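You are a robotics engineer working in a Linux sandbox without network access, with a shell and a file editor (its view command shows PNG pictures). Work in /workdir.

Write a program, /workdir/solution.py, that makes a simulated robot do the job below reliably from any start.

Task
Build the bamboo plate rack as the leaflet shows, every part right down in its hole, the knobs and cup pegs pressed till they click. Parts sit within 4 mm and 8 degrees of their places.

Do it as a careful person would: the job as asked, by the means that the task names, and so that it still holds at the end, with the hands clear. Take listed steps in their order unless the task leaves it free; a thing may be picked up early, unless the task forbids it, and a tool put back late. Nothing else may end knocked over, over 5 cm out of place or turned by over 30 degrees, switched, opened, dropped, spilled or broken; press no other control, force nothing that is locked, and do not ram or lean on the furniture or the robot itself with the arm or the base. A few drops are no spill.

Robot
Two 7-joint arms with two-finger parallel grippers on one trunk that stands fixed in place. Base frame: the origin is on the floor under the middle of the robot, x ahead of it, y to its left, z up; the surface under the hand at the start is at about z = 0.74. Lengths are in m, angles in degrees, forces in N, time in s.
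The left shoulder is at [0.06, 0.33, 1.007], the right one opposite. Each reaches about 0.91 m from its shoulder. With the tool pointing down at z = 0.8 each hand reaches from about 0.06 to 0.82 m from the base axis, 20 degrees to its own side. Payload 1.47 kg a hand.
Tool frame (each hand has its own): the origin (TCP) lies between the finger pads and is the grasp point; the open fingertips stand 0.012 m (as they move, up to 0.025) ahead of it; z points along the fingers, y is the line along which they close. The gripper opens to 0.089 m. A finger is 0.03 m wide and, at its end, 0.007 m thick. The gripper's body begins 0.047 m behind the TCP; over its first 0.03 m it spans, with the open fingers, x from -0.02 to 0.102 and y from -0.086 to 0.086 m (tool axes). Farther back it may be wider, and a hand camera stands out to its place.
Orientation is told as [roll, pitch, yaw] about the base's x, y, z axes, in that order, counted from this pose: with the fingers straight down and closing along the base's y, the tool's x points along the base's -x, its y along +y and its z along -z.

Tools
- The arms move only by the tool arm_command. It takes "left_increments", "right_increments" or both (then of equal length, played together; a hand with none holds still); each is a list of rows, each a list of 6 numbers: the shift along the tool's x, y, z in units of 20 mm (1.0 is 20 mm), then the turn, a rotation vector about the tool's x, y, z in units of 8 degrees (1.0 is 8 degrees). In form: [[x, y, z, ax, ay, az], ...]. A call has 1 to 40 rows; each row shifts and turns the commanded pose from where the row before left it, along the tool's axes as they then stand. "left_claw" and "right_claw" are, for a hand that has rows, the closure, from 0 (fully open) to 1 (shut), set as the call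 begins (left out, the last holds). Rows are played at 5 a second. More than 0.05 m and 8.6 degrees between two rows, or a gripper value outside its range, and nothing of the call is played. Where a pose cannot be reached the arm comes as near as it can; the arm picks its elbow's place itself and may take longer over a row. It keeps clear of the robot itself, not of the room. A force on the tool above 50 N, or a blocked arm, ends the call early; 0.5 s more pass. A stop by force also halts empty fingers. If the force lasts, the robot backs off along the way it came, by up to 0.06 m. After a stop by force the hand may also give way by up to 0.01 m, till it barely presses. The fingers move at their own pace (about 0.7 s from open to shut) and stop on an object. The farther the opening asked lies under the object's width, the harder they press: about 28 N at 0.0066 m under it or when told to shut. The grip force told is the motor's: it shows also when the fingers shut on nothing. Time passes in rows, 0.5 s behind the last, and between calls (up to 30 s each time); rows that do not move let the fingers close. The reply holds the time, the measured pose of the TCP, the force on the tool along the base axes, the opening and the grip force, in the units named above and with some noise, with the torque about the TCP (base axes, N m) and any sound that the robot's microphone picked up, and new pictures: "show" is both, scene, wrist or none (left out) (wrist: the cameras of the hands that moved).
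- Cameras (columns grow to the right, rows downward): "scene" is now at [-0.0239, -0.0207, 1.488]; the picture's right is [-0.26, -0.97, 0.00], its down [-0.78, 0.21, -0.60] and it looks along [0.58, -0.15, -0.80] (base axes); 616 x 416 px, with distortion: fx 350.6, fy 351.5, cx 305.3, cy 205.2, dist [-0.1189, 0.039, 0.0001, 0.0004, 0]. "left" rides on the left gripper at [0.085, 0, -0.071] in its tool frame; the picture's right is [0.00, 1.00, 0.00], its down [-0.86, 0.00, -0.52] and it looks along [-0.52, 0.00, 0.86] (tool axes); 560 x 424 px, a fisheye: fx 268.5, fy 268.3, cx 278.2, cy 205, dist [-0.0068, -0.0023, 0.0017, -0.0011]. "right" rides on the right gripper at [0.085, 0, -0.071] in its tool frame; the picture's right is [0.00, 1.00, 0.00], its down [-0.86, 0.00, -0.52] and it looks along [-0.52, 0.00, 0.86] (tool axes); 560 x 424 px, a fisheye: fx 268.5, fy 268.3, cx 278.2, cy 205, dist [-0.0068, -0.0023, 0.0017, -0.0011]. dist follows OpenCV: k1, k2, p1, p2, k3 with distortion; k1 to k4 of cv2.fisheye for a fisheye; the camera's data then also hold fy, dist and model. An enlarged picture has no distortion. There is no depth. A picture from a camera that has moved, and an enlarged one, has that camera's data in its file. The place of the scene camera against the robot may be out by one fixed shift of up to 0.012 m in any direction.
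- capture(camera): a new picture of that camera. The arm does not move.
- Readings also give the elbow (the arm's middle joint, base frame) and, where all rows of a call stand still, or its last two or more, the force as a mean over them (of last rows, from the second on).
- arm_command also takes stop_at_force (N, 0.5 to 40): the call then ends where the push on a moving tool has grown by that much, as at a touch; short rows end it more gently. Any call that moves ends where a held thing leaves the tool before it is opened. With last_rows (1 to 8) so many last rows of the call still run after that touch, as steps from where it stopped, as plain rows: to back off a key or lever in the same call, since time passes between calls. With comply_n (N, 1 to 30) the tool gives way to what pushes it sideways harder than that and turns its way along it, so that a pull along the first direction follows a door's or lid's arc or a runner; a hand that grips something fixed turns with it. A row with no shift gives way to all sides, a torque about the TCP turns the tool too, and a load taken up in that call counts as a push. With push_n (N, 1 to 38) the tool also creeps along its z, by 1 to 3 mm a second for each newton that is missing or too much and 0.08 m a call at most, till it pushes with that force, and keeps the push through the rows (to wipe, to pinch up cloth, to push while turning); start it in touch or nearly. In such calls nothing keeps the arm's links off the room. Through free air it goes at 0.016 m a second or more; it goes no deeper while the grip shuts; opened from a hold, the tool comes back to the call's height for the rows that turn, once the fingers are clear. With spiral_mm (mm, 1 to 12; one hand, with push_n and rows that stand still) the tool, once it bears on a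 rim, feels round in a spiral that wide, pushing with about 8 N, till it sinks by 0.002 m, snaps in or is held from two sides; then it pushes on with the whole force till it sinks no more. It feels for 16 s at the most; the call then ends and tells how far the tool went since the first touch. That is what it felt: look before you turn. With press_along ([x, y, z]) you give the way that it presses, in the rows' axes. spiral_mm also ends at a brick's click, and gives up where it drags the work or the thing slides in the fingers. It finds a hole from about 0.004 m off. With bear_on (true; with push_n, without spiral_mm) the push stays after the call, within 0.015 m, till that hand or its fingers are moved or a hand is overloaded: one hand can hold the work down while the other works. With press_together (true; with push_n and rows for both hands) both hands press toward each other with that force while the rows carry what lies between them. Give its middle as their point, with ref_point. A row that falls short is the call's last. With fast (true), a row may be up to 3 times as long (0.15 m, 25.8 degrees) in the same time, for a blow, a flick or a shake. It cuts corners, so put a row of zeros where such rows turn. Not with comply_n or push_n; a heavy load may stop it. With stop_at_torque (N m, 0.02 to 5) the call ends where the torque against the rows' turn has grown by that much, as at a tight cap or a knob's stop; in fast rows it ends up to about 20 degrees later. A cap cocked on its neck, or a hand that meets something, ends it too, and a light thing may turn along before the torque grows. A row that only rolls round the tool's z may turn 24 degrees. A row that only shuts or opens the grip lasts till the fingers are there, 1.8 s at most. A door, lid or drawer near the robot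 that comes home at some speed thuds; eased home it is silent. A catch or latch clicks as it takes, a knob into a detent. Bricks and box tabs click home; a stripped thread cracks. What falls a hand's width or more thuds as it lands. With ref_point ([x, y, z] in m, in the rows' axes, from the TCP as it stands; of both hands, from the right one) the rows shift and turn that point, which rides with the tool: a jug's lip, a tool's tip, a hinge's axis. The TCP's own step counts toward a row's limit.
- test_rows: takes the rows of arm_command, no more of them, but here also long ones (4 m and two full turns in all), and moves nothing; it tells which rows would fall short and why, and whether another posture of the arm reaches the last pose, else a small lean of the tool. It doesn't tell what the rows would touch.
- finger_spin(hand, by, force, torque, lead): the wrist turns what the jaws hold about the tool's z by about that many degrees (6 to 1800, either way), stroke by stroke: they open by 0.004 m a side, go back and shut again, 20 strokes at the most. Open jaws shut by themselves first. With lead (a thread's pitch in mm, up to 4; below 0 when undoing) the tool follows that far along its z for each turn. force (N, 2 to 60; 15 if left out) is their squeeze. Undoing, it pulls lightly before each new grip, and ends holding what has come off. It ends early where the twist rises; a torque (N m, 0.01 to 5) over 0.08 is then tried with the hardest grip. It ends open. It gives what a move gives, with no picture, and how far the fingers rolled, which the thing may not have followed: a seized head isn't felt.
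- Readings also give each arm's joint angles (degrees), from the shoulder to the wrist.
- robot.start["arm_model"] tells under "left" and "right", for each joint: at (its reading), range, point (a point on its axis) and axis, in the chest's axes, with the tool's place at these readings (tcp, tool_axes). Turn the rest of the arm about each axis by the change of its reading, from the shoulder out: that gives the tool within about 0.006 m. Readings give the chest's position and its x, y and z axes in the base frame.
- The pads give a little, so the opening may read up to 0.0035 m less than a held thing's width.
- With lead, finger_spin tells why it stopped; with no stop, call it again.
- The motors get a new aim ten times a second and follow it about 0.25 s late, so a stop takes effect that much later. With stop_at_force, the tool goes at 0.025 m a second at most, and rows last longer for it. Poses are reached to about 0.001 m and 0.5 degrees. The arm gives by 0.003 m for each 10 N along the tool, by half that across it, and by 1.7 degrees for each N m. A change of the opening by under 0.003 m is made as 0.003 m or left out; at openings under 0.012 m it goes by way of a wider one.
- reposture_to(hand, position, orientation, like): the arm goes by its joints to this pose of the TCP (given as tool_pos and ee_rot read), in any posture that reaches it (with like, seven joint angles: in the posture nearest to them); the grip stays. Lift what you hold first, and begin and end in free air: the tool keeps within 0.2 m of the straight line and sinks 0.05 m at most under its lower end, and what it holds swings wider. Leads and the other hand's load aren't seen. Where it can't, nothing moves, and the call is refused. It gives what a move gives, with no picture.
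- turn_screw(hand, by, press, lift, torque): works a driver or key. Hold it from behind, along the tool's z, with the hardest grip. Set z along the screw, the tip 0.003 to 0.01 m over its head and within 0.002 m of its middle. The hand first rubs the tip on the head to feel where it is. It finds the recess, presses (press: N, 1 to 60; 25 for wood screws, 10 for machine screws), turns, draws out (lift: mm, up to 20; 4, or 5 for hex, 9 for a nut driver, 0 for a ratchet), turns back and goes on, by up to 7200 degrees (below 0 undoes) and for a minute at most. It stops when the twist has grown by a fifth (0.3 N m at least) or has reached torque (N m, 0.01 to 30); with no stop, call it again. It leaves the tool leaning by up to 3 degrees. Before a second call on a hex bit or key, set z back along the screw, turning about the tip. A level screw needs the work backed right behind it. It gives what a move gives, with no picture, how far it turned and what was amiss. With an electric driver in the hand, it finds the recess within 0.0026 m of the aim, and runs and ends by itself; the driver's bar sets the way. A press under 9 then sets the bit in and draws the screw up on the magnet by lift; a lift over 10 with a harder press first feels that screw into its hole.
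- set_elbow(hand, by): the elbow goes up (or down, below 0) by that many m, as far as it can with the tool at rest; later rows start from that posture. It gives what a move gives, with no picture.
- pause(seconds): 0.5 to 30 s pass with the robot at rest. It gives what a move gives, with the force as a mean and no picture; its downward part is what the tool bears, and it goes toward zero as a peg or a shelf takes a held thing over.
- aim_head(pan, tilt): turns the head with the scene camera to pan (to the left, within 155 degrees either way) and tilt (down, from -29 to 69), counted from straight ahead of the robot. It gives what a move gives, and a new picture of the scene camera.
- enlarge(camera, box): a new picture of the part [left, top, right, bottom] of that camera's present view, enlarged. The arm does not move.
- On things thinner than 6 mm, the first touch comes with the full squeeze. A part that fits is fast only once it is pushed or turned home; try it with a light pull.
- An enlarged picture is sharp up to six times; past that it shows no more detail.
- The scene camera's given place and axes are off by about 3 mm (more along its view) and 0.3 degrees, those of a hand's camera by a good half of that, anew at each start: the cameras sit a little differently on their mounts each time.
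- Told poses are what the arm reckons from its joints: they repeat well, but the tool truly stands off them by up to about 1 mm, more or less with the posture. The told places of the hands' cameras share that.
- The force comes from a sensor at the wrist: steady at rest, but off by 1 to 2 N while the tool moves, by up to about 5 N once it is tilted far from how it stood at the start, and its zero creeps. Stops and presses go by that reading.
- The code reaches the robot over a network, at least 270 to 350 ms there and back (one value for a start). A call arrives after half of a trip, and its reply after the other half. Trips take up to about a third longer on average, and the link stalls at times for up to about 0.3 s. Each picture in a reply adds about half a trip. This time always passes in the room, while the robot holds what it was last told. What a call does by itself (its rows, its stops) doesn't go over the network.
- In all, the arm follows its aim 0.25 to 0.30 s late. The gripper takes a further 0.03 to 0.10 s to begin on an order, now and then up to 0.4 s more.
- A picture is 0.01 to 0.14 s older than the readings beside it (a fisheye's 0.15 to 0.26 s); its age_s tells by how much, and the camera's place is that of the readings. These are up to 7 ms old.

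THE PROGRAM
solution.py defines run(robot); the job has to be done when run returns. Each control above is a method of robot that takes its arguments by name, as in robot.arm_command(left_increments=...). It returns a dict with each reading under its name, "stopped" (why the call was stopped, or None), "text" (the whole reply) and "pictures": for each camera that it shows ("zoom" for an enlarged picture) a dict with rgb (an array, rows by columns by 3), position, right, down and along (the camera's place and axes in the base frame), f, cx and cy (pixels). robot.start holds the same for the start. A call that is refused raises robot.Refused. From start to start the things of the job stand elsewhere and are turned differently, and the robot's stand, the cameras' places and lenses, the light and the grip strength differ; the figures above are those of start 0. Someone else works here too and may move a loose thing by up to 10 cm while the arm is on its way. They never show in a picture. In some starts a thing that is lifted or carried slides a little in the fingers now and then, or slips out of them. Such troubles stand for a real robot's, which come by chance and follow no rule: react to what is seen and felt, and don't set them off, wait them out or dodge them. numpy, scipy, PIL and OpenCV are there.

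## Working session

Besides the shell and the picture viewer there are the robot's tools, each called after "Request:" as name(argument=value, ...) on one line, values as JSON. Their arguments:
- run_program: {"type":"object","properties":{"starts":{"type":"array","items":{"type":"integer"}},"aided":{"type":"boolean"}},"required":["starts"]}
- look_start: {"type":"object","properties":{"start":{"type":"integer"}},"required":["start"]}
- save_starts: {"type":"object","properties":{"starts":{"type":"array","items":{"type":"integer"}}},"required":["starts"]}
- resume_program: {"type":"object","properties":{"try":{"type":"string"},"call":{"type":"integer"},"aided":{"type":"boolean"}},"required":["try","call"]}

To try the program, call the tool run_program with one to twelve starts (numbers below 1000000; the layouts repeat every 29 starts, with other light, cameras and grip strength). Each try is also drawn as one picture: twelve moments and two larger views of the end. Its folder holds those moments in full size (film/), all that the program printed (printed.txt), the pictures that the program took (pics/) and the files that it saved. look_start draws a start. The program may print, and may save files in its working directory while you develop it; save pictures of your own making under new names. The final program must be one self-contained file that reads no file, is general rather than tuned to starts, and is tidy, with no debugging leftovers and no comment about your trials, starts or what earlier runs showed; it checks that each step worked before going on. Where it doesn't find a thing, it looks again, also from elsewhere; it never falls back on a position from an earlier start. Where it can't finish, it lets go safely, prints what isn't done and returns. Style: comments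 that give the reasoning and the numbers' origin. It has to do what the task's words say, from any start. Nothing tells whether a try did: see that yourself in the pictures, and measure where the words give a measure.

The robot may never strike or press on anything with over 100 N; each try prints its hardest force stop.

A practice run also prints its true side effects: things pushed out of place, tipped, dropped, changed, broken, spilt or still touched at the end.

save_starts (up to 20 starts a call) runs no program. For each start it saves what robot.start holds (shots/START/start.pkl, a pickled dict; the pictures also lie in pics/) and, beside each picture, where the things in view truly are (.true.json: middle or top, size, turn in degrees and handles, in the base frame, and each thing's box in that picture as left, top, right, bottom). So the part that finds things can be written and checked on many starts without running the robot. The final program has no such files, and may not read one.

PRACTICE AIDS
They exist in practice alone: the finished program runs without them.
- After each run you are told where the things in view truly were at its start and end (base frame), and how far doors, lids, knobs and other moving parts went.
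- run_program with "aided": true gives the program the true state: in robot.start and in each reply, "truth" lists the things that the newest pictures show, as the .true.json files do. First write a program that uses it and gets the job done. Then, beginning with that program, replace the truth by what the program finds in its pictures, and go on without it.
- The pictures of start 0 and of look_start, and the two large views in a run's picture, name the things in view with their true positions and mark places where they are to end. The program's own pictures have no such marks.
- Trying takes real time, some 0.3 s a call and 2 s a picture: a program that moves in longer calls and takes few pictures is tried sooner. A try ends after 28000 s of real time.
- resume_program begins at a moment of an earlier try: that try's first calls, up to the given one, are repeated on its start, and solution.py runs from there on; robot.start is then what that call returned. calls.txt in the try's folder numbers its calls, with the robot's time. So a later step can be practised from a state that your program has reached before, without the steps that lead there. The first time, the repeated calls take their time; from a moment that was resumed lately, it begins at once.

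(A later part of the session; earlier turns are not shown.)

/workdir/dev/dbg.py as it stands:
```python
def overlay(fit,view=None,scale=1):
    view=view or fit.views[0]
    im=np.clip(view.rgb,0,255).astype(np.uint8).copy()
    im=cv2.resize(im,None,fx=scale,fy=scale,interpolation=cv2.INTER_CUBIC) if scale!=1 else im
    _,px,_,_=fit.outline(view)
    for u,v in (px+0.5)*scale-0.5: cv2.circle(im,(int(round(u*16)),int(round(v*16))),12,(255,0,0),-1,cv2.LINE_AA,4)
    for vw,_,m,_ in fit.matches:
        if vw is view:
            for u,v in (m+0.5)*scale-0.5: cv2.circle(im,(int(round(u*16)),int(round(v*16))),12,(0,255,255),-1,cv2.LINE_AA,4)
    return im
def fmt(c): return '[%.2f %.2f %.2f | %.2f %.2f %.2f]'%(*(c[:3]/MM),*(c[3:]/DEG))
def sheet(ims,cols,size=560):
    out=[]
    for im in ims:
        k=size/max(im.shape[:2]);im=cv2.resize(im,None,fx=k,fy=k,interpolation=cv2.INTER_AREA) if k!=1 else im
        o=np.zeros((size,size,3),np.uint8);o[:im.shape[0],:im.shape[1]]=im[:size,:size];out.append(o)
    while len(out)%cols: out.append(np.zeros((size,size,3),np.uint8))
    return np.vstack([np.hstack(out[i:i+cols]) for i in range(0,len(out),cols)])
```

```bash
cd /workdir && cat src/d_job.py
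```

```text
# ----------------------------------------------------------------------------
# The parts, and how each is taken
# ----------------------------------------------------------------------------

class Kind:
    """What is known of a kind of part.

    width: between the pads.  grips: tool poses in the part's frame.  turns: the turns about its
    z that leave it alike.  depth: how far it goes into its seat.  hover: height of its foot over
    the seat's rim for the last look.  clicks: whether it has to be pressed home.
    """

    def __init__(self, name, shape, width, grips, turns, depth, hover, clicks=False, span=0):
        self.name, self.shape, self.width, self.grips = name, shape, width * MM, grips
        self.turns = [pose(yaw=a * DEG) for a in turns]
        self.depth, self.hover, self.clicks = depth * MM, hover * MM, clicks
        # To push on its top the fingers are `span` apart; when tilted they push with their lowest edge.
        self.span = span * MM
        self.pushes = [tool(tilt=t * DEG, yaw=yaw_of(grips[0] @ inv(tool()))) @ pose(x=-15 * MM * np.sign(t), z=-fingertip(self.span) - MM)
                       for t in (0, 8, 15, 22)]
        self.loose_grip = self.width + 18 * MM       # room for 9 mm of error on either side


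def upright_grips(lowest_corner, width, tilts, yaw=0):
    """Grips from above that keep the pads' lowest corner that many mm over the part's foot."""
    tip = fingertip(width * MM)
    return [tool(z=lowest_corner * MM + tip * np.cos(t) + 16 * MM * abs(np.sin(t)), yaw=yaw * DEG, tilt=t)
            for t in np.array(tilts) * DEG]


ANY_TURN = range(0, 360, 15)
POSTS = Kind("post", POST, 18, upright_grips(74, 18, (0, 8, 15, 22, 30)), ANY_TURN, 18, 20)
PEGS = Kind("cup peg", PEG, 14, upright_grips(20, 14, (0, 8, 15, 22, 30)), ANY_TURN, 11, 18, clicks=True)
KNOBS = Kind("knob", KNOB, 24, upright_grips(2.5, 24, (0, 8, 15, 22, 30)), ANY_TURN, 8, 25, clicks=True)
POTS = Kind("pot", POT, 50, upright_grips(55, 50, (0, 10, 20)), ANY_TURN, 16, 25, span=42)
RAILS = Kind("cup rail", RAIL, 26, upright_grips(3, 26, (0, 8, 15, -8), yaw=90), (0, 180), 24, 12)
# A hoop's round bar may be taken at any roll; it lies 9 mm behind the fingertips.
HOOPS = Kind("hoop", HOOP, 8, [tool(z=HOOP.bar, tilt=t * DEG, roll=r * DEG) @ pose(z=-15 * MM)
                               for r in (-20, -12, 12, 20) for t in (0, 10, -10)], (0, 180), 16, 15)


class Thing:
    """Something on the bench. It may sit on another thing, and then moves with that."""

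    def __init__(self, balls, local, parent=None, kind=None, sunk=0.0):
        self.balls, self.local, self.parent, self.kind = balls, local, parent, kind
        self.sunk = sunk                  # how deep it stands in a hole
        self.seated = False

    @property
    def pose(self):
        return self.local if self.parent is None else self.parent.pose @ self.local

    @pose.setter
    def pose(self, T):
        self.local = T if self.parent is None else inv(self.parent.pose) @ T


def new_part(kind, local, parent=None, sunk=0.0):
    return Thing(kind.shape.balls, local, parent, kind, sunk)


def level(T, z):
    return pose(T[0, 3], T[1, 3], z, yaw_of(T))


# ----------------------------------------------------------------------------
# The job
# ----------------------------------------------------------------------------

BENCH = ((0.2, 0.85), (-0.7, 0.55))       # the part of the bench that the arms reach
LOOKOUT = 1.08                            # height of the TCP for wide looks and at rest


class Job:
    def __init__(self, robot):
        self.left, self.right = self.hands = Hand(robot, "left"), Hand(robot, "right")
        self.things = []
        self.frame = self.rail = None

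    # ---- where things are ----

    def obstacles(self, *skip):
        skip += tuple(hand.load for hand in self.hands)
        return np.vstack([np.zeros((0, 4))] + [placed_balls(t.pose, t.balls) for t in self.things if t not in skip])

    def hider(self, hand, *skip, floor=0.0):
        """What the hand's camera can't see: behind the hand, behind other things, under `floor`."""
        balls, to_tool = self.obstacles(*skip), inv(hand.now)
        if hand.load is not None and hand.load not in skip:
            balls = np.vstack([balls, placed_balls(hand.now @ hand.held, hand.load.balls)])
        boxes = hand_boxes(hand.opening)[:10] + np.array([[-MM], [MM]])

        def hidden(eye, points):
            ends = np.vstack([points, eye])
            near = balls[box_gaps(np.array([[ends.min(axis=0), ends.max(axis=0)]]), balls[:, :3]) < balls[:, 3]]
            rays, centres = unit(points - eye), near[:, :3] - eye
            ahead = np.minimum(rays @ centres.T, np.linalg.norm(points - eye, axis=1)[:, None])
            behind_ball = ((centres ** 2).sum(axis=1) + ahead * (ahead - 2 * rays @ centres.T) < near[:, 3] ** 2)
            start = apply(to_tool, eye)
            share = (boxes - start) / (apply(to_tool, points) - start + 1e-9)[:, None, None]
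            enter, leave = share.min(axis=2).max(axis=2), share.max(axis=2).min(axis=2)
            return behind_ball.any(axis=1) | ((enter < leave) & (enter < 1)).any(axis=1) | (points[:, 2] < floor)

        return hidden

    def facing(self, hand, x, y, z, wind=30 * DEG):
        """Fingers down, the camera toward the shoulder but `wind` short of the last joint's stop."""
        return tool(x, y, z, np.arctan2(y - hand.arm.shoulder[1], x - hand.arm.shoulder[0]) + hand.sign * wind)

    def rest(self, hand):
        return self.facing(hand, 0.36, 0.44 * hand.sign, LOOKOUT)

    def wide_views(self, hand, spots):
        views = []
        for x, y in spots:
            self.travel(hand, self.facing(hand, x, y, LOOKOUT), None if hand.load else WIDE_OPEN)
            views.append(hand.look())
        return views

    def survey(self):
        for hand in self.hands:
            hand.swing(self.rest(hand), hand.arm.posture(self.rest(hand)))
        left = self.wide_views(self.left, [(0.38, 0.36), (0.42, 0.1)])
        right = self.wide_views(self.right, [(0.36, -0.46), (0.42, -0.22)])
        score, T = find_frame(left[1:] + right[1:], BENCH)
        self.frame = Thing(FRAME_BALLS, T)
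        score, T = find_leaflet(left[1:] + right[1:], T[:2, 3:] + [[0.09, 0.26], [-0.2, 0.1]])
        self.things += [self.frame, Thing(LEAFLET_BALLS, T)]
        score, T = find_rail(left[1:] + right[1:], BENCH)
        self.rail = new_part(RAILS, T)
        self.things.append(self.rail)
        for views, balls, items in ((left, HOOP_STAND_BALLS, [(HOOPS, s) for s in HOOP_SPOTS]),
                                    (right, PEG_STAND_BALLS, [(POSTS, s) for s in POST_SPOTS] + [(PEGS, s) for s in PEG_SPOTS])):
            score, T = find_stand(views, [(kind.shape, spot) for kind, spot in items], BENCH)
            stand = Thing(balls, T)
            self.things += [stand] + [new_part(kind, spot, stand, STAND_TOP - spot[2, 3]) for kind, spot in items]
        for score, T in find_knobs(right, BENCH, 2):
            self.things.append(new_part(KNOBS, T))
        score, T = find_pot(right, BENCH)
        self.things.append(new_part(POTS, T))

    def calibrate(self, hand):
        """A camera sits up to 3 mm off its told place, and the holes have 0.5 mm of play. So the
        frame's holes are seen from three sides, and one pose of the frame and one correction
        of the camera are fitted to all three pictures."""
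        holes, matches = Holes(frame_holes()), []
        centre = self.frame.pose[:3, 3]
        toward = unit(centre[:2] - hand.arm.shoulder[:2])
        spot = hand.arm.shoulder[:2] + toward * min(np.linalg.norm(centre[:2] - hand.arm.shoulder[:2]) - 0.04, 0.6)
        for wind, z in ((30, 0.97), (120, 0.97), (210, 1.0)):
            self.travel(hand, self.facing(hand, *spot, z, wind * DEG), WIDE_OPEN)
            view = hand.zoom(apply(self.frame.pose, holes.points))
            view.hidden = self.hider(hand, self.frame)
            fit = Fit([view], holes, self.frame.pose, (5 * MM, 5 * MM, 3 * MM, 0.5 * DEG, 0.5 * DEG, 3 * DEG),
                      {0: 12 * MM, 1: 12 * MM, 5: 3 * DEG})
            if fit.support < 0.6:
                raise Trouble("the frame isn't where it was", self.frame)
            matches += fit.matches
            self.frame.pose = level(fit.pose, FRAME_TOP)

        def errors(x):
            frame, residuals = self.frame.pose @ pose(x[0], x[1], 0, x[2]), []
            for (view, points, pixels, across), slip in zip(matches, x[9:].reshape(-1, 6)):
                seen = view.project(apply(frame, points), view.told @ twist(x[3:9]) @ twist(slip))
                residuals.append(((seen - pixels) * across).sum(axis=1) / 0.6)
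            # The mount errs by about 2 mm and 0.2 degrees, the arm by 0.3 mm from pose to pose.
            prior = [2 * MM] * 3 + [0.2 * DEG] * 3 + ([0.3 * MM] * 3 + [0.04 * DEG] * 3) * len(matches)
            return np.concatenate(residuals + [x[3:] / prior])

        x = least_squares(errors, np.zeros(9 + 6 * len(matches)), x_scale=MM).x
        hand.correction = twist(x[3:9])
        self.frame.pose = self.frame.pose @ pose(x[0], x[1], 0, x[2])

    # ---- moving ----

    def route(self, hand, goal, opening):
        """The lowest clear way up, across and down, drawn back from the leaflet if need be,
        as a list of (pose, joints) from the top of the way up to the top of the way down."""
        balls, arm = self.obstacles(), hand.arm
        load = None if hand.load is None else placed_balls(hand.held, hand.load.balls[::2])
        ends = hand.aim, goal
        best_gap, best = 4 * MM, None
        for height in span(min(T[2, 3] for T in ends), 1.16, 20 * MM):
            a, b = [moved(T, z=max(height - T[2, 3], 0)) for T in ends]
            first, last = arm.posture(a, hand.joints), arm.posture(b)
            if first is None or last is None:
                continue
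            end_gap = min(clearance(T, opening, balls, load) for T in (a, b))
            for back in (0, 0.06, 0.12):
                if end_gap <= best_gap:
                    break
                stops = [(a, first), (b, last)]
                if back:
                    via = moved(arm.forward((first + last) / 2)[0], x=-back)
                    stops.insert(1, (via, arm.posture(via)))
                    if stops[1][1] is None:
                        continue
                gap = min(clearance(T, opening, balls, load)
                          for (_, p), (_, q) in zip(stops, stops[1:]) for T in arm.sweep(p, q)) - back / 40
                if gap > best_gap:
                    best_gap, best = gap, stops
                if gap >= 20 * MM:        # the arm model is good to 6 mm, the things' places to 5 mm
                    return stops
        if best is None:
            raise Trouble(f"the {hand.side} hand has no clear way")
        return best

    def travel(self, hand, goal, opening=None):
        """To a pose in free air; empty fingers are set to `opening` on the way down."""
        way = untwist(goal @ inv(hand.aim))
        if np.linalg.norm((goal - hand.aim)[:2, 3]) > 15 * MM or np.linalg.norm(way[3:]) > 10 * DEG:
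            (top, _), *stops = self.route(hand, goal, max(hand.opening, opening or 0))
            if top[2, 3] > hand.aim[2, 3] + MM:
                hand.move(top)
            for stop in stops:
                hand.swing(*stop)
        if opening is not None:
            hand.set_opening(opening)
        hand.move(goal, settle=2)

    def make_room_for(self, hand):
        other = self.left if hand is self.right else self.right
        if np.linalg.norm(other.aim[:3, 3] - self.rest(other)[:3, 3]) > 0.02:
            self.travel(other, self.rest(other))

    def strain(self, hand, T, rise, opening, balls):
        """How awkward it is for the hand to come down by `rise` to T; inf if it can't."""
        gap = min(clearance(moved(T, z=z), opening, balls) for z in (0, 20 * MM, 45 * MM))
        if gap < MM or lowest(T, opening) < TABLE + 1.5 * MM:
            return np.inf
        low = hand.arm.posture(T)
        high = None if low is None else hand.arm.posture(moved(T, z=rise + 20 * MM), low)
        if high is None or abs(high[6] - low[6]) > np.pi:
            return np.inf
        slack = min(hand.arm.slack(low), hand.arm.slack(high))
        if slack < 6 * DEG:
            return np.inf
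        return (4 * max(1 - gap / (15 * MM), 0) ** 2 + max((hand.arm.stretch(high) - 0.61) / 0.025, 0) ** 2
                + 2 * max(1 - slack / (25 * DEG), 0) ** 2 + (lean_of(T @ inv(tool())) / (30 * DEG)) ** 2
                + 0.2 * (1 - abs(low[6]) / np.pi) ** 2)

    def plan(self, part, parent, seat):
        """The easiest (hand, grip, turn at the part, turn at the seat) that the arm can reach."""
        kind, options = part.kind, []
        at_part, at_seat = self.obstacles(part), self.obstacles(part, parent)
        for hand in self.hands:
            for grip in kind.grips:
                takes = [self.strain(hand, part.pose @ turn @ grip, self.rise(part, grip), kind.loose_grip, at_part)
                         for turn in kind.turns]
                if min(takes) == np.inf:
                    continue
                puts = [self.strain(hand, parent.pose @ seat @ turn @ grip, kind.depth + kind.hover,
                                    kind.width + 10 * MM, at_seat) for turn in kind.turns]
                crossing = np.clip(-5 * hand.sign * part.pose[1, 3], -0.5, 1)      # each arm keeps to its side
                options += [(takes[i] + puts[j] + crossing, hand, grip, kind.turns[i], kind.turns[j])
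                            for i in np.argsort(takes)[:2] for j in np.argsort(puts)[:2]]
        return sorted([o for o in options if o[0] < np.inf], key=lambda o: o[0])

    def rise(self, part, grip):
        """How far over its grip the hand waits, so that the fingertips clear the part by 12 mm."""
        top = placed_balls(part.pose, part.balls)[:, 2:].sum(axis=1).max()
        return max(top + 12 * MM - lowest(part.pose @ grip, part.kind.loose_grip), 30 * MM)

    # ---- one part ----

    def outline_of(self, kind, free=None):
        return Holes(RAIL.post_holes + RAIL.peg_holes) if kind is RAILS else kind.shape

    def sight(self, hand, part, reach):
        """Fits the part, as it stands on the bench or in its stand, in an enlarged picture."""
        view = hand.zoom(extent(part.pose, part.balls, reach))
        view.hidden = self.hider(hand, part, part.parent, floor=part.pose[2, 3] + part.sunk - 0.5 * MM)
        turns = len(part.kind.turns) == 2
        return Fit([view], self.outline_of(part.kind), part.pose,
                   (5 * MM, 5 * MM, 0.3 * MM, 0.15 * DEG, 0.15 * DEG, 4 * DEG * turns),
                   {0: reach, 1: reach, **({5: 5 * DEG} if turns else {})})

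    def take(self, hand, part, grip, turn):
        kind, rise = part.kind, self.rise(part, grip)
        self.travel(hand, moved(part.pose @ turn @ grip, z=rise), kind.loose_grip)
        fit = self.sight(hand, part, 12 * MM)
        if fit.support < 0.5:
            raise Trouble(f"the {kind.name} isn't where it was", part.parent or part)
        if part.parent is not None:       # the stand is where its parts are
            part.parent.pose = level(fit.pose @ inv(part.local), TABLE)
        part.pose = fit.pose
        goal = part.pose @ turn @ grip
        hand.move(moved(goal, z=rise - 8 * MM), step=10 * MM)
        if hand.feel(goal, 5, step=5 * MM):
            hand.move(moved(goal, z=rise), step=10 * MM)
            raise Trouble(f"the fingers met something on their way to the {kind.name}")
        before = hand.now
        hand.grip(0)
        if not self.holds(hand, kind):
            hand.grip(kind.loose_grip)
            hand.move(moved(goal, z=rise), step=10 * MM)
            raise Trouble(f"the fingers missed the {kind.name}")
        # The pads centre the part between them; along them it stays where it stood.
        offset = (inv(before) @ goal)[:3, 3] * [1, 0, 1]
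        hand.load, hand.held = part, pose(*offset) @ inv(grip)
        hand.move(moved(hand.aim, z=part.sunk + 15 * MM), step=6 * MM)

    def holds(self, hand, kind):
        return kind.width - 4.5 * MM < hand.opening < kind.width + 3.5 * MM

    def fit_in_hand(self, hand, views):
        """Checks that the part sits as it was gripped; if it has slid, finds it anew."""
        part, T = hand.load, views[-1].told @ inv(hand.mount)
        views = [view.as_from(views[-1], self.hider(hand, part)) for view in views]
        shape, axes = self.outline_of(part.kind), T @ pose(z=10 * MM)
        fit = Fit(views, shape, T @ hand.held, [0.3 * MM] * 3 + [0.3 * DEG] * 3, axes=axes)
        slid = Fit(views, shape, T @ hand.held, (2 * MM, 0.3 * MM, 2 * MM, 0.5 * DEG, 3 * DEG, 0.3 * DEG),
                   {0: 6 * MM, 2: 7 * MM, 4: 8 * DEG}, axes=axes)
        if slid.support > fit.support + 0.12:
            print(f"the {part.kind.name} has slid in the fingers")
            fit = slid
        hand.held = inv(T) @ fit.pose

    def aim_at_seat(self, hand, parent, seat, turn):
        """Looks from two heights at the part in the hand and at the holes round its seat."""
        part, kind, views = hand.load, hand.load.kind, []
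        holes = Holes(frame_holes() + [(*POT_SEAT, 0, 26 * MM)] if parent is self.frame else RAIL.post_holes + RAIL.peg_holes)
        if kind is RAILS:
            area = np.array([[0.01, 0.08, 0], [0.01, -0.08, 0], [-0.07, 0, 0]])
        else:
            area = np.vstack([ring(*seat[:2, 3], seat[2, 3] + kind.depth, 0.03, 8),
                              holes.points[np.linalg.norm(holes.points[:, :2] - seat[:2, 3], axis=1) < 0.075]])
        area = apply(parent.pose, area)
        for height in (25 * MM, 0):
            self.travel(hand, moved(parent.pose @ seat @ turn @ inv(hand.held), z=kind.depth + kind.hover + height))
            views.append(hand.zoom(np.vstack([area, extent(hand.now @ hand.held, part.balls, 6 * MM)])))
            views[-1].hidden = self.hider(hand, parent, self.frame)
        if not self.holds(hand, kind):
            raise Trouble(f"the {kind.name} has left the fingers")
        self.fit_in_hand(hand, views)
        fit = Fit(views, holes, level(parent.pose, parent.pose[2, 3]), (3 * MM, 3 * MM, 0.4 * MM, 0.1 * DEG, 0.1 * DEG, 0.5 * DEG),
                  {0: 7 * MM, 1: 7 * MM}, axes=pose(*area.mean(axis=0)))
        if fit.support < 0.5:
            raise Trouble("the rack isn't where it was", self.frame)
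        parent.pose = fit.pose

    def put(self, hand, parent, seat, turn):
        part, kind = hand.load, hand.load.kind

        def goal(height=0.0):
            return moved(parent.pose @ seat @ turn @ inv(hand.held), z=height)

        def gap():
            return hand.now[2, 3] - goal()[2, 3]

        for attempt in range(4):
            self.aim_at_seat(hand, parent, seat, turn)
            hand.clicked = False
            hand.move(goal(kind.depth + 8 * MM), step=6 * MM, settle=1)
            hand.feel(goal(-16 * MM), 9)
            if gap() > kind.depth - 1.5 * MM and attempt:
                hand.play([STILL] * 2, push_n=10, spiral_mm=4, press_along=(-hand.aim[2, :3]).tolist())
                hand.aim = hand.now
                print(f"  spiral: {gap() / MM:.1f} mm over its seat")
            if gap() < kind.depth - 3 * MM:
                break
            print(f"{kind.name}: {gap() / MM:.1f} mm over its seat")
            hand.move(moved(hand.aim, z=kind.depth + kind.hover - gap()), step=4 * MM)
        else:
            raise Trouble(f"the {kind.name} doesn't go in")
        if kind is PEGS:
            hand.press(goal(), 20, lambda: hand.clicked or gap() < -1.5 * MM)
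        home = hand.clicked if kind.clicks else abs(gap()) < 1.6 * MM
        if not home and kind is not KNOBS:
            print(f"  {kind.name} not home {gap() / MM:.1f}")
        rest = goal()
        part.parent, part.sunk, part.local, part.seated = parent, kind.depth, seat @ turn, True
        hand.load = None
        hand.grip(kind.width + 10 * MM)
        hand.move(moved(rest, z=self.rise(part, inv(hand.held))), step=12 * MM, settle=3)
        if not (self.stands(hand, part) and home) and not self.push_home(hand, part, hand.clicked):
            raise Trouble(f"the {kind.name} isn't right down")

    def stands(self, hand, part):
        """Whether a picture shows the part in its seat. Its play lets it lean by up to 4 degrees."""
        kind, view = part.kind, hand.zoom(extent(part.pose, part.balls, 6 * MM))
        rim = part.pose @ pose(z=0 if kind in (RAILS, KNOBS) else kind.depth)
        view.hidden = self.hider(hand, part, part.parent, self.frame, floor=rim[2, 3] - 0.5 * MM)
        leans = {POSTS: (3, 4), HOOPS: (3,), PEGS: (3, 4)}.get(kind, ())
        fit = Fit([view], self.outline_of(kind), part.pose, (MM, MM, MM, 2 * DEG, 2 * DEG, 0.3 * DEG),
                  {k: 4 * DEG for k in leans} or {0: 2 * MM, 1: 2 * MM}, axes=rim)
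        if fit.support < 0.55:
            print(f"  {kind.name} check: {fit.support:.2f}")
        return fit.support > 0.5

    def push_home(self, hand, part, clicked):
        """Presses a seated part down with the fingertips; tells whether it is then home.

        The pads alone hold only about 14 N along a part, and a knob takes more.
        """
        kind, balls = part.kind, self.obstacles(part, part.parent)
        top = part.pose @ pose(z=kind.shape.height)
        goal = min((top @ turn @ push for push in kind.pushes for turn in kind.turns),
                   key=lambda T: self.strain(hand, moved(T, z=MM), 30 * MM, kind.span, balls)
                   + 0.3 * np.linalg.norm(untwist(T @ inv(hand.aim))[3:]))
        above = moved(goal, z=kind.depth + 8 * MM)
        self.travel(hand, moved(above, z=12 * MM), kind.span)
        hand.grip(kind.span)
        hand.clicked = clicked
        if hand.feel(moved(goal, z=-8 * MM), 4):
            hand.press(goal, 35 if kind.clicks else 12, lambda: kind.clicks and hand.clicked)
        height = hand.now[2, 3] - goal[2, 3]
        print(f"  {kind.name} pushed {height / MM:.1f}", hand.clicked)
        hand.move(above, step=6 * MM)
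        return hand.clicked if kind.clicks else abs(height) < 2.5 * MM

    def steps(self):
        """The leaflet's steps 2 to 7 as (kind, what it goes on, its pose there)."""
        x = POST_SEATS[0][0]
        return ([(POSTS, self.frame, pose(*s, -POSTS.depth)) for s in POST_SEATS]
                + [(RAILS, self.frame, pose(x, 0, 110 * MM - POSTS.depth))]
                + [(KNOBS, self.rail, pose(*h[:3])) for h in RAIL.post_holes]
                + [(PEGS, self.rail, pose(h[0], h[1], h[2] - PEGS.depth)) for h in RAIL.peg_holes]
                + [(HOOPS, self.frame, pose(*s, -HOOPS.depth)) for s in HOOP_SEATS[::-1]]
                + [(POTS, self.frame, pose(*POT_SEAT, -POTS.depth))])

    def choose(self, kind, parent, seat):
        parts = sorted([t for t in self.things if t.kind is kind and not t.seated], key=lambda t: t.pose[0, 3])
        options = sorted([(*o, part) for part in parts[:2] for o in self.plan(part, parent, seat)], key=lambda o: o[0])
        if not options:
            raise Trouble(f"no hand reaches a {kind.name} and its seat")
        _, hand, grip, turn, seat_turn, part = options[0]
        self.make_room_for(hand)
        return hand, part, grip, turn, seat_turn

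    def find_again(self, hand, thing):
        """Looks from two places for a thing that may have been moved by 10 cm."""
        x, y = thing.pose[:2, 3]
        away = unit(thing.pose[:2, 3] - hand.arm.shoulder[:2])
        reach = np.clip(np.linalg.norm(thing.pose[:2, 3] - hand.arm.shoulder[:2]) - 0.04, 0.3, 0.52)
        views = self.wide_views(hand, [hand.arm.shoulder[:2] + away * reach + [s * away[1], -s * away[0]] for s in (0.06, -0.06)])
        region = (x - 0.13, x + 0.13), (y - 0.13, y + 0.13)
        if thing is self.frame:
            score, thing.pose = find_frame(views, region)
        elif thing.kind is RAILS:
            score, thing.pose = find_rail(views, region)
        elif thing.kind is POTS:
            score, thing.pose = find_pot(views, region)
        elif thing.kind is KNOBS:
            score, thing.pose = find_knobs(views, region, 1)[0]
        else:
            score, thing.pose = find_stand(views, [(t.kind.shape, t.local) for t in self.things if t.parent is thing], region)
        print(f"found again {score:.2f}, moved by", np.round((thing.pose[:2, 3] - [x, y]) / MM))

    def step(self, kind, parent, seat):
        hand = None
        for attempt in range(4):
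            try:
                if hand is None or hand.load is None:
                    hand, part, grip, turn, seat_turn = self.choose(kind, parent, seat)
                    self.take(hand, part, grip, turn)
                self.put(hand, parent, seat, seat_turn)
                return
            except Trouble as trouble:
                print(trouble.args[0])
                if len(trouble.args) < 2:
                    raise
                self.find_again(hand, trouble.args[1])
        raise Trouble("no luck")

    def prepare(self):
        self.survey()
        for hand in self.hands[::-1]:
            self.make_room_for(hand)
            self.calibrate(hand)
```

```bash
cd /workdir && cat dev/wrap.py build.py dev/L.py tr.sh fits.sh
```

```text
# ---- development harness (not part of the final program) ----
import pickle, re, os, base64, zlib, sys, traceback
class Logged:
    def __init__(self, robot):
        self.robot, self.start, self.log = robot, robot.start, []
        self.Refused = robot.Refused; self.held = []; self.hands = []
        self.trace = open('trace.txt', 'w')
    def note(self, *a):
        print(*a, file=self.trace, flush=True)
    def __getattr__(self, name):
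        def call(**k):
            r = getattr(self.robot, name)(**k)
            self.log.append((name, k, r)); self.held.append([None if h.load is None else (h.load.kind.name, h.held) for h in self.hands])
            side = 'left' if 'left_increments' in k or k.get('hand') == 'left' or k.get('camera') == 'left' else 'right'
            extra = [l for l in r['text'].split('\n') if not re.match(r'(left_|right_|time_s|chest|head pan|\w+ joints allow)', l)]
            o = {a: b for a, b in k.items() if not a.endswith('increments') and a not in ('position', 'orientation', 'like', 'hand')}
            if name in ('arm_command', 'reposture_to', 'pause'):
                self.note('%d t=%.1f %s n=%d' % (len(self.log) + BASE, r['time_s'], side[0], len(k.get(side + '_increments', []))), r[side + '_tool_pos'], r[side + '_ee_rot'], 'F', r[side + '_force'], 'w', r[side + '_width'], r[side + '_gripper_force'],
                          {a[-8:]: (round(b, 2) if isinstance(b, float) else b) for a, b in o.items()}, 'J', r[side + '_joint angles'], re.sub(r'the force on the tool changed.*?got', '', ' '.join(extra))[:260])
            else:
                self.note(len(self.log) + BASE, name, o, ' '.join(extra)[:200] if name == 'test_rows' else '')
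            return r
        return call
def overlay(fit,view=None,scale=1):
    view=view or fit.views[-1]
    im=np.clip(view.rgb,0,255).astype(np.uint8).copy()
    im=cv2.resize(im,None,fx=scale,fy=scale,interpolation=cv2.INTER_CUBIC) if scale!=1 else im
    _,px,_,_=fit.outline(view)
    for u,v in (px+0.5)*scale-0.5: cv2.circle(im,(int(round(u*16)),int(round(v*16))),12,(255,0,0),-1,cv2.LINE_AA,4)
    for vw,_,m,_ in fit.matches:
        if vw is view:
            for u,v in (m+0.5)*scale-0.5: cv2.circle(im,(int(round(u*16)),int(round(v*16))),12,(0,255,255),-1,cv2.LINE_AA,4)
    return im
def fmt(c): return '[%.2f %.2f %.2f | %.2f %.2f %.2f]'%(*(c[:3]/MM),*(c[3:]/DEG))
KINDS = {k.name: k for k in (POSTS, PEGS, KNOBS, POTS, RAILS, HOOPS)}
class Pk(pickle.Pickler):
    def persistent_id(self, o):
        if isinstance(o, Kind): return 'kind:' + o.name
        if isinstance(o, Logged): return 'robot'
        if o is Job or o is Hand or o is Thing: return 'class:' + o.__name__
def snapshot(job):
    def thing(t):
        d = dict(t.__dict__); d['kind'] = t.kind and t.kind.name; d['parent'] = None if t.parent is None else job.things.index(t.parent)
        if t.kind: del d['balls']
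        return d
    return dict(things=[thing(t) for t in job.things], frame=job.things.index(job.frame), rail=job.things.index(job.rail),
                hands=[dict(aim=h.aim, correction=h.correction, claw=h.claw, lens=h.lens, mount=h.mount) for h in job.hands])
def restore(job, s):
    job.things = [Thing.__new__(Thing) for _ in s['things']]
    for t, d in zip(job.things, s['things']):
        t.__dict__.update(d); t.kind = KINDS.get(d['kind']); t.parent = None if d['parent'] is None else job.things[d['parent']]
        if t.kind: t.balls = t.kind.shape.balls
        if t.kind in (PEGS, HOOPS) and not t.seated: t.sunk = STAND_TOP - t.local[2, 3]
    job.frame, job.rail = job.things[s['frame']], job.things[s['rail']]
    for h, d in zip(job.hands, s['hands']): h.__dict__.update(d)
def run(robot):
    import time
    state = pickle.loads(zlib.decompress(base64.b64decode(STATE))) if STATE else None
    if state: robot.start['pictures'] = {h: dict(d['lens'], rgb=np.zeros((2, 2, 3))) for h, d in zip(('left', 'right'), state['hands'])}
    if state: robot.start['arm_model'] = state['arm_model']
    R = Logged(robot); marks = {}; count = [0]
    init = Fit.__init__
    def logged_fit(self, *a, **k):
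        t = time.time(); init(self, *a, **k); count[0] += 1
        name = 'fit_%03d_%d_%s' % (len(R.log) + BASE, count[0], sys._getframe(1).f_code.co_name)
        R.note('   ', name, self.shape.look, fmt(self.change), 'sp', fmt(self.spread), 'sup %.2f sw %.2f n=%d %.1fs' % (self.support, self.swell / MM, sum(len(m[1]) for m in self.matches), time.time() - t))
        cv2.imwrite(name + '.jpg', overlay(self)[::-1, ::-1, ::-1], [cv2.IMWRITE_JPEG_QUALITY, 92])
    Fit.__init__ = logged_fit
    move = Hand.arrive
    def logged_move(self, *g, **k):
        m = untwist(inv(g[0]) @ self.now)
        if np.linalg.norm(m[:3]) > 0.8 * MM: R.note('      miss', fmt(m))
        move(self, *g, **k)
    Hand.arrive = logged_move
    job = Job(R); R.hands = job.hands
    try:
        if state: restore(job, state)
        DEV(job, R, state, marks)
    except Exception:
        print(traceback.format_exc().strip().split('\n')[-1][-200:]); R.note(traceback.format_exc())
        if 'truth' in robot.start:
            R.pause(seconds=2); R.capture(camera='left'); R.capture(camera='right'); R.capture(camera='scene')
    finally:
        Fit.__init__, Hand.arrive = init, move
        pickle.dump(dict(start=robot.start, log=R.log, held=R.held, marks=marks, base=BASE, state=state), open('log.pkl', 'wb'))
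SKIP = ()
def DEV(job, R, state, marks):
    if not state:
        job.prepare()
        for h in job.hands: R.note('correction', h.side, fmt(np.r_[h.correction[:3, 3], Rotation.from_matrix(h.correction[:3, :3]).as_rotvec()]))
    for k, step in enumerate(job.steps()):
        marks[k] = dict(snapshot(job), call=len(R.log) + BASE, step=k)
        if state and k < state['step']: continue
        if k >= UNTIL: break
        if k in SKIP: continue
        R.note('==== step', k, step[0].name, 'call', len(R.log) + BASE)
        job.step(*step)
    for h in job.hands: job.travel(h, job.rest(h), WIDE_OPEN)
    print('all done', R.log[-1][2]['time_s'])
"""build.py [until] [run step] -> development solution.py;  build.py final -> the plain program"""
import sys,pickle,base64,zlib,glob
src=''.join(open(f).read() for f in sorted(glob.glob('/workdir/src/*.py')))
a=sys.argv[1:]
if a[:1]==['final']:
    open('/workdir/solution.py','w').write(src);sys.exit()
until=int(a[0]) if a else 99;state='';base=0
if len(a)>1:
    run=glob.glob(f'/workdir/runs/{a[1]}*')[0]
    L=pickle.load(open(run+'/log.pkl','rb'));m=L['marks'][int(a[2])];base=m['call'];m['arm_model']=L['start'].get('arm_model') or pickle.load(open('/workdir/shots/0/start.pkl','rb'))['arm_model']
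    state=base64.b64encode(zlib.compress(pickle.dumps(m))).decode();print('resume',run.split('/')[-1],'call',base)
open('/workdir/solution.py','w').write(src+f'\nUNTIL={until}\nBASE={base}\nSTATE={state!r}\n'+open('/workdir/dev/wrap.py').read())
import pickle,json,time,sys,glob
exec(''.join(open(f).read() for f in sorted(glob.glob('/workdir/src/*.py')))+open('/workdir/dev/dbg.py').read())
def load(run):
    L=pickle.load(open(sorted(glob.glob(f'/workdir/runs/{run}*'))[0]+'/log.pkl','rb'))
    m=L['state'] or list(L['marks'].values())[0]
    L['corr']={s:h['correction'] for s,h in zip(('left','right'),m['hands'])};return L
def rep(L,call): return L['log'][call-L['base']-1]
def view(L,call):
    n,k,r=rep(L,call);return View(list(r['pictures'].values())[0],L['corr'][k['camera']])
def now(L,call,side):
    r=rep(L,call)[2];a=np.array(r[side+'_ee_rot'])*DEG;return tool(*r[side+'_tool_pos'],a[2],-a[1],a[0])
def save(im,f='a.png'): cv2.imwrite('/workdir/v/'+f,np.ascontiguousarray(np.clip(im,0,255).astype(np.uint8)[...,::-1]))
#!/bin/bash
# tr.sh run [from] [to] [width]: trace without joints
d=$(ls -d /workdir/runs/$1* | head -1); sed -n "${2:-1},${3:-9999}p" $d/trace.txt | sed -E "s/ J \[[^]]*\]//; s/'(t_claw|t_claw|eft_claw|ght_claw)': /c/; s/stopped in row/STOP/; s/the force on the tool changed by as much as was asked; the command[^.]*\././; s/\{|\}|'//g; s/, /,/g" | cut -c1-${4:-200}
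#!/bin/bash
# fits.sh run cols size pattern...
d=$(ls -d /workdir/runs/$1* | head -1); c=$2; z=$3; shift 3; f=""; for p in "$@"; do f="$f $(ls -v $d/fit_$p*.jpg)"; done
python3 - $c $z $f <<'P'
import sys,cv2,numpy as np
exec(open('/workdir/dev/dbg.py').read())
ims=[]
for f in sys.argv[3:]:
    im=cv2.imread(f);cv2.putText(im,f.split('fit_',1)[1][:-4],(5,25),0,0.8,(255,255,255),2);ims.append(im)
cv2.imwrite('/workdir/v/a.png',sheet(ims,int(sys.argv[1]),int(sys.argv[2])))
P
```

```bash
cd /workdir && ls runs | tail -30; nproc; free -g | head -2; cat dev/slides.py dev/t14.py dev/t15.py dev/dbg.py; ls dev
```

```text
013_start1
013_start2
013_start3
013_start4
014_start1
014_start10
014_start11
014_start12
014_start2
014_start3
014_start4
014_start5
014_start6
014_start7
014_start8
014_start9
015_start1
016_start11
017_start1
017_start10
017_start11
017_start12
017_start13
017_start14
017_start2
017_start3
017_start5
017_start7
017_start8
017_start9
2
               total        used        free      shared  buff/cache   available
Mem:               3           0           3           0           0           3
# true middle of the held part in the tool frame against the believed one; prints jumps
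exec(open('/workdir/dev/L.py').read())
NAMES={'post':('rack post',67.5),'cup peg':('cup peg',38),'knob':('post knob',11),'pot':('spoon pot',42.5),'cup rail':('cup rail',8),'hoop':('plate hoop',46.5)}
def pose_of(r,side):
    a=np.array(r[side+'_ee_rot'])*DEG;return tool(*r[side+'_tool_pos'],a[2],-a[1],a[0])
thr=float(sys.argv[2]) if len(sys.argv)>2 else 2
for run in [d.split('/')[-1] for d in sorted(glob.glob('/workdir/runs/'+sys.argv[1]+'*'))]:
  L=pickle.load(open(f'/workdir/runs/{run}/log.pkl','rb'));seq=[];n_hold=0
  def flush():
    global seq,n_hold
    if seq:
        n_hold+=1;P=np.array([s[2] for s in seq]);pre=[not s[5] for s in seq]
        if np.abs(P[pre]).max(initial=0)>thr: print('  ',run,seq[0][1],' '.join('%d%s%s t%d'%(s[0],'*'*s[5],str(np.round(s[2]).astype(int).tolist()).replace(' ',''),s[3]) for s in seq[:9]))
    seq=[]
  touched=False
  for i,(n,k,r) in enumerate(L['log']):
    H=L['held'][i]
    if H[0] is None and H[1] is None: flush();touched=False;continue
    side='left' if H[0] else 'right';kind,held=H[side=='right']
    if side+'_tool_pos' not in r or not r.get('truth'): continue
    touched|=bool(k.get('stop_at_force'))
    T=pose_of(r,side);nm,h=NAMES[kind];mid=apply(held,[0,0,h*MM])
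    c=[(np.linalg.norm(apply(inv(T),t['centre'])-mid),t) for t in r['truth'] if t['name']==nm]
    if c:
        d,t=min(c,key=lambda a:a[0])
        if d<.03: seq.append((i+1+L['base'],kind,(apply(inv(T),t['centre'])-mid)/MM,t['tilt'],side,touched))
  flush();print(run,n_hold,'holds')
exec(open('/workdir/dev/L.py').read())
# hoop insertions: readings at the touch and fit corrections before it
import re
for d in sorted(glob.glob('/workdir/runs/'+sys.argv[1]+'*')):
    T=open(d+'/trace.txt').read().split('==== step ')[1:]
    for t in T:
        if ' hoop call' not in t[:20]: continue
        Ls=t.split('\n');out=[]
        for i,l in enumerate(Ls):
            if 'fit_in_hand' in l and 'fit_in_hand' in Ls[i+1]:
                f=re.search(r'wood (\[.*?\])',l).group(1);g=re.search(r'hole (\[.*?\])',Ls[i+2]).group(1)
                m=[x for x in Ls[i:i+8] if "'at_force': 9" in x][0]
                pos,rot,F=re.findall(r'\[(.*?)\]',m)[:3]
                m0=[x for x in Ls[i+3:i+8] if ' t=' in x][0];pos0,rot0=re.findall(r'\[(.*?)\]',m0)[:2]
                row=int(re.search(r'row (\d+)',m).group(1)) if 'row' in m else -1
                dp=(np.array(eval(pos))-eval(pos0))/MM
                if row<13 or len(sys.argv)>2: print(d[-7:],t[:2],f,'row',row,np.round(dp,1),'rot',rot0,'->',rot,'F',F)
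import re,glob,sys,numpy as np
for d in sorted(glob.glob('/workdir/runs/'+sys.argv[1]+'*')):
  for t in open(d+'/trace.txt').read().split('==== step ')[1:]:
    Ls=[l for l in t.split('\n') if 'fit_in_hand' in l]
    for a,b in zip(Ls[::2],Ls[1::2]):
        v=[float(x) for x in re.search(r'\[(.*?)\]',b).group(1).replace('|','').split()]
        sa,sb=[float(re.search(r'sup ([\d.]+)',x).group(1)) for x in (a,b)]
        if np.hypot(v[0],v[2])>2.4 or abs(v[4])>3 or sa<0.7: print(d[-7:],t[:12].split(' call')[0],b.split()[0][4:7],v,sa,sb)
def overlay(fit,view=None,scale=1):
    view=view or fit.views[0]
    im=np.clip(view.rgb,0,255).astype(np.uint8).copy()
    im=cv2.resize(im,None,fx=scale,fy=scale,interpolation=cv2.INTER_CUBIC) if scale!=1 else im
    _,px,_,_=fit.outline(view)
    for u,v in (px+0.5)*scale-0.5: cv2.circle(im,(int(round(u*16)),int(round(v*16))),12,(255,0,0),-1,cv2.LINE_AA,4)
    for vw,_,m,_ in fit.matches:
        if vw is view:
            for u,v in (m+0.5)*scale-0.5: cv2.circle(im,(int(round(u*16)),int(round(v*16))),12,(0,255,255),-1,cv2.LINE_AA,4)
    return im
def fmt(c): return '[%.2f %.2f %.2f | %.2f %.2f %.2f]'%(*(c[:3]/MM),*(c[3:]/DEG))
def sheet(ims,cols,size=560):
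    out=[]
    for im in ims:
        k=size/max(im.shape[:2]);im=cv2.resize(im,None,fx=k,fy=k,interpolation=cv2.INTER_AREA) if k!=1 else im
        o=np.zeros((size,size,3),np.uint8);o[:im.shape[0],:im.shape[1]]=im[:size,:size];out.append(o)
    while len(out)%cols: out.append(np.zeros((size,size,3),np.uint8))
    return np.vstack([np.hstack(out[i:i+cols]) for i in range(0,len(out),cols)])
L.py
an.py
dbg.py
e1.py
e2.py
e3.py
e4.py
knobs.py
leaflets.pkl
slides.py
t1.py
t10.py
t11.py
t12.py
t13.py
t14.py
t15.py
t16.py
t17.py
t2.py
t3.py
t4.py
t5.py
t6.py
t7.py
t8.py
t9.py
txt.py
wrap.py
xlib.py
```

```bash
cd /workdir && for d in runs/017*; do echo "== $d"; cat $d/printed.txt | cut -c1-150 | head -40; done
```

```text
== runs/017_start1
  knob pushed -0.9 True
  knob pushed -1.0 True
hoop: 13.7 mm over its seat
all done 848.8
== runs/017_start10
post: 16.4 mm over its seat
  knob pushed -0.3 True
  knob pushed -0.7 True
hoop: 13.9 mm over its seat
all done 866.2
== runs/017_start11
  knob pushed 0.7 True
  knob pushed 0.7 True
hoop: 14.3 mm over its seat
hoop: 13.7 mm over its seat
hoop: 14.2 mm over its seat
hoop: 13.5 mm over its seat
  spiral: -2.2 mm over its seat
  hoop not home -2.2
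  hoop pushed -2.2 False
all done 918.1
== runs/017_start12
  knob pushed -1.1 True
the knob has slid in the fingers
knob: 5.9 mm over its seat
  knob pushed -1.9 True
the pot isn't where it was
found again 0.69, moved by [ 48. -14.]
the right hand has no clear way
<run_path>.Trouble: the right hand has no clear way
== runs/017_start13
  knob pushed -1.2 True
  knob pushed -2.0 True
all done 835.7
== runs/017_start14
  knob pushed -1.0 True
the knob isn't where it was
found again 0.77, moved by [-86.  -2.]
  knob pushed -0.6 True
hoop: 16.0 mm over its seat
hoop: 14.3 mm over its seat
  spiral: -4.3 mm over its seat
  hoop not home -4.3
  hoop pushed -2.3 False
  hoop not home 12.1
  hoop pushed 14.4 False
the hoop isn't right down
<run_path>.Trouble: the hoop isn't right down
== runs/017_start2
  knob pushed -0.3 True
knob: 7.2 mm over its seat
the knob has slid in the fingers
  knob pushed -0.1 True
all done 835.4
== runs/017_start3
  knob pushed -2.6 True
  knob pushed -1.1 True
  hoop not home -3.0
  hoop pushed -2.7 False
the hoop isn't right down
<run_path>.Trouble: the hoop isn't right down
== runs/017_start5
post: 17.6 mm over its seat
  knob pushed -1.3 True
  knob pushed -1.6 True
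  hoop not home 8.9
  hoop pushed -3.1 False
the hoop isn't right down
<run_path>.Trouble: the hoop isn't right down
== runs/017_start7
  knob pushed -1.6 True
the right hand has no clear way
<run_path>.Trouble: the right hand has no clear way
== runs/017_start8
  knob pushed -1.2 True
  knob pushed -1.1 True
hoop: 15.2 mm over its seat
hoop: 14.1 mm over its seat
hoop: 14.0 mm over its seat
hoop: 14.3 mm over its seat
hoop: 13.9 mm over its seat
the hoop doesn't go in
<run_path>.Trouble: the hoop doesn't go in
== runs/017_start9
  knob pushed -0.9 True
  knob pushed -0.0 True
  hoop not home -5.2
  hoop pushed -3.3 False
the hoop isn't right down
<run_path>.Trouble: the hoop isn't right down
```

```bash
cd /workdir && python3 dev/slides.py 017 2.4 2>&1 | cut -c1-260; python3 dev/t14.py 017 | cut -c1-200
```

```text
017_start1 15 holds
017_start10 15 holds
   017_start11 cup rail 87[1,1,0] t0 88[0,1,1] t0 89[1,1,3] t0 90[1,1,4] t0 91[1,1,3] t0 93[2,1,3] t0 95[1,1,0] t0 96*[2,0,0] t0
017_start11 15 holds
   017_start12 knob 133[0,0,0] t0 134[0,0,0] t0 135[0,0,0] t0 136[-1,0,-4] t0 137[0,0,-4] t0 139[0,0,-3] t0 141[2,0,-2] t2 142*[3,0,-2] t2 143*[2,0,-2] t3
017_start12 14 holds
017_start13 15 holds
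   017_start14 hoop 428[-1,0,0] t0 429[-1,0,0] t0 430[0,2,-5] t1 431[0,1,-4] t1 433[-1,1,-4] t1 435[1,1,-4] t0 436*[0,1,-5] t1
017_start14 14 holds
017_start2 15 holds
   017_start3 hoop 337[1,0,0] t0 338[1,0,0] t0 339[0,-1,-3] t1 340[1,-1,-3] t1 341[1,-1,-2] t1 343[1,-2,-3] t1 345[0,-1,-3] t0 346*[1,0,-3] t0
017_start3 11 holds
   017_start5 hoop 278[1,-1,0] t0 279[1,-1,0] t0 280[0,-1,0] t1 281[1,-1,0] t0 282[1,-2,0] t0 284[0,-2,0] t0 286[1,-3,0] t0 287*[0,-1,-1] t1
   017_start5 hoop 341[2,-1,0] t0 342[2,-1,0] t0 343[1,-3,-6] t0 344[1,-3,-7] t2 345[1,-3,-7] t2 347[2,-3,-7] t1 349[2,-2,-7] t0 350*[1,-1,-6] t1
017_start5 11 holds
   017_start7 post 45[2,0,-1] t0 46[2,1,0] t0 47[2,0,0] t0 48[2,0,-1] t0 50[1,-1,-1] t0 52[0,0,-1] t1 53*[0,0,-1] t1
017_start7 5 holds
017_start8 13 holds
   017_start9 hoop 293[0,-1,0] t0 294[0,-1,0] t0 295[0,-1,0] t2 296[0,-1,0] t0 297[0,-1,0] t0 299[0,-2,-5] t1 301[0,-3,-5] t1 302*[0,-1,-6] t1
017_start9 9 holds
_start1 11 [0.02 1.08 0.08 | 0.03 -0.37 -0.15] row 9 [  0.5  -1.8 -10. ] rot -12.1, 0.3, 2.4 -> -12.4, 0.2, 2.4 F -0.7, -0.9, -0.3
start10 12 [-0.14 -0.13 0.39 | 0.40 -0.44 0.10] row 10 [  0.1  -0.6 -10.4] rot -11.9, 0.4, 3.2 -> -12.2, 0.3, 3.1 F 0.0, -1.1, 0.4
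start11 12 [-0.45 0.34 0.05 | -0.20 -0.57 0.10] row 9 [ 0.2 -1.  -9.5] rot -12.1, 0.4, -3.9 -> -12.2, 0.5, -3.9 F 0.1, -1.1, 0.9
start11 14 [0.02 0.46 0.37 | 0.70 -0.42 -0.04] row 9 [ -0.4  -1.5 -10.2] rot 12.6, 0.5, 176.4 -> 12.8, 0.2, 176.4 F -0.3, -0.9, 0.7
start11 14 [-0.22 0.12 0.40 | 0.92 -0.49 0.02] row 9 [ 0.3 -0.4 -9.6] rot 13.8, 0.8, 176.4 -> 13.9, 0.7, 176.4 F -0.3, -0.9, 1.3
start11 14 [-0.21 0.08 0.20 | 0.74 -0.30 0.08] row 10 [ -0.1  -0.8 -11.3] rot 14.3, 1.1, 176.9 -> 14.4, 1.1, 176.8 F -0.3, -1.0, 1.2
start11 14 [-0.19 0.03 -0.03 | 0.69 -0.45 0.20] row 10 [ 1.2 -0.2 -9.5] rot 15.0, 1.6, 176.8 -> 15.0, 1.7, 176.8 F 0.5, -0.6, 1.1
start14 9  [-0.36 -0.57 -0.44 | -0.60 0.36 0.17] row 10 [ 0.1 -1.3 -8.6] rot -12.4, 0.0, -6.6 -> -12.9, -0.2, -6.6 F 0.5, 0.0, 0.5
start14 14 [0.38 -0.41 0.33 | 0.11 -0.67 -0.05] row 9 [ 0.6 -0.2 -9.7] rot 12.1, 0.4, 173.2 -> 12.1, 0.4, 173.2 F 0.1, 0.0, 0.2
start14 14 [-0.03 0.09 0.09 | 1.15 -0.39 0.03] row 10 [ -0.1  -0.7 -10. ] rot 13.3, 1.1, 173.2 -> 13.3, 1.1, 173.2 F -0.1, 0.8, 0.0
start14 15 [-0.93 -0.35 -0.40 | -0.80 -0.44 -0.51] row 10 [  0.8  -0.9 -11.4] rot 11.4, 0.5, 172.8 -> 11.4, 0.5, 172.8 F -0.1, 0.3, 1.0
_start8 13 [-0.70 -0.28 -0.48 | -0.40 0.08 0.17] row 8 [ 0.7 -0.3 -9. ] rot -12.4, -0.1, 4.0 -> -12.4, 0.0, 3.9 F -0.7, -0.3, 0.6
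_start8 14 [0.08 -0.12 0.40 | 0.50 -0.56 -0.07] row 9 [-0.3 -0.1 -9.9] rot 12.3, 0.5, -176.1 -> 12.3, 0.3, -176.1 F -0.4, -0.5, 0.6
_start8 14 [-0.15 0.13 0.23 | 1.11 -0.15 0.02] row 9 [  0.4   0.4 -10.2] rot 13.4, 0.4, -176.1 -> 13.4, 0.4, -176.1 F -0.6, -0.6, 0.6
_start8 14 [-0.09 0.10 0.03 | 0.89 -0.04 0.03] row 9 [ 0.5 -0.5 -9.5] rot 14.5, 0.6, -176.1 -> 14.4, 0.6, -176.2 F -0.2, -0.2, 0.9
_start8 14 [-0.06 0.03 -0.00 | 0.62 -0.12 0.11] row 9 [ 0.5 -0.6 -9.7] rot 15.0, 0.6, -176.2 -> 15.0, 0.6, -176.2 F -0.6, -0.5, 0.8
```

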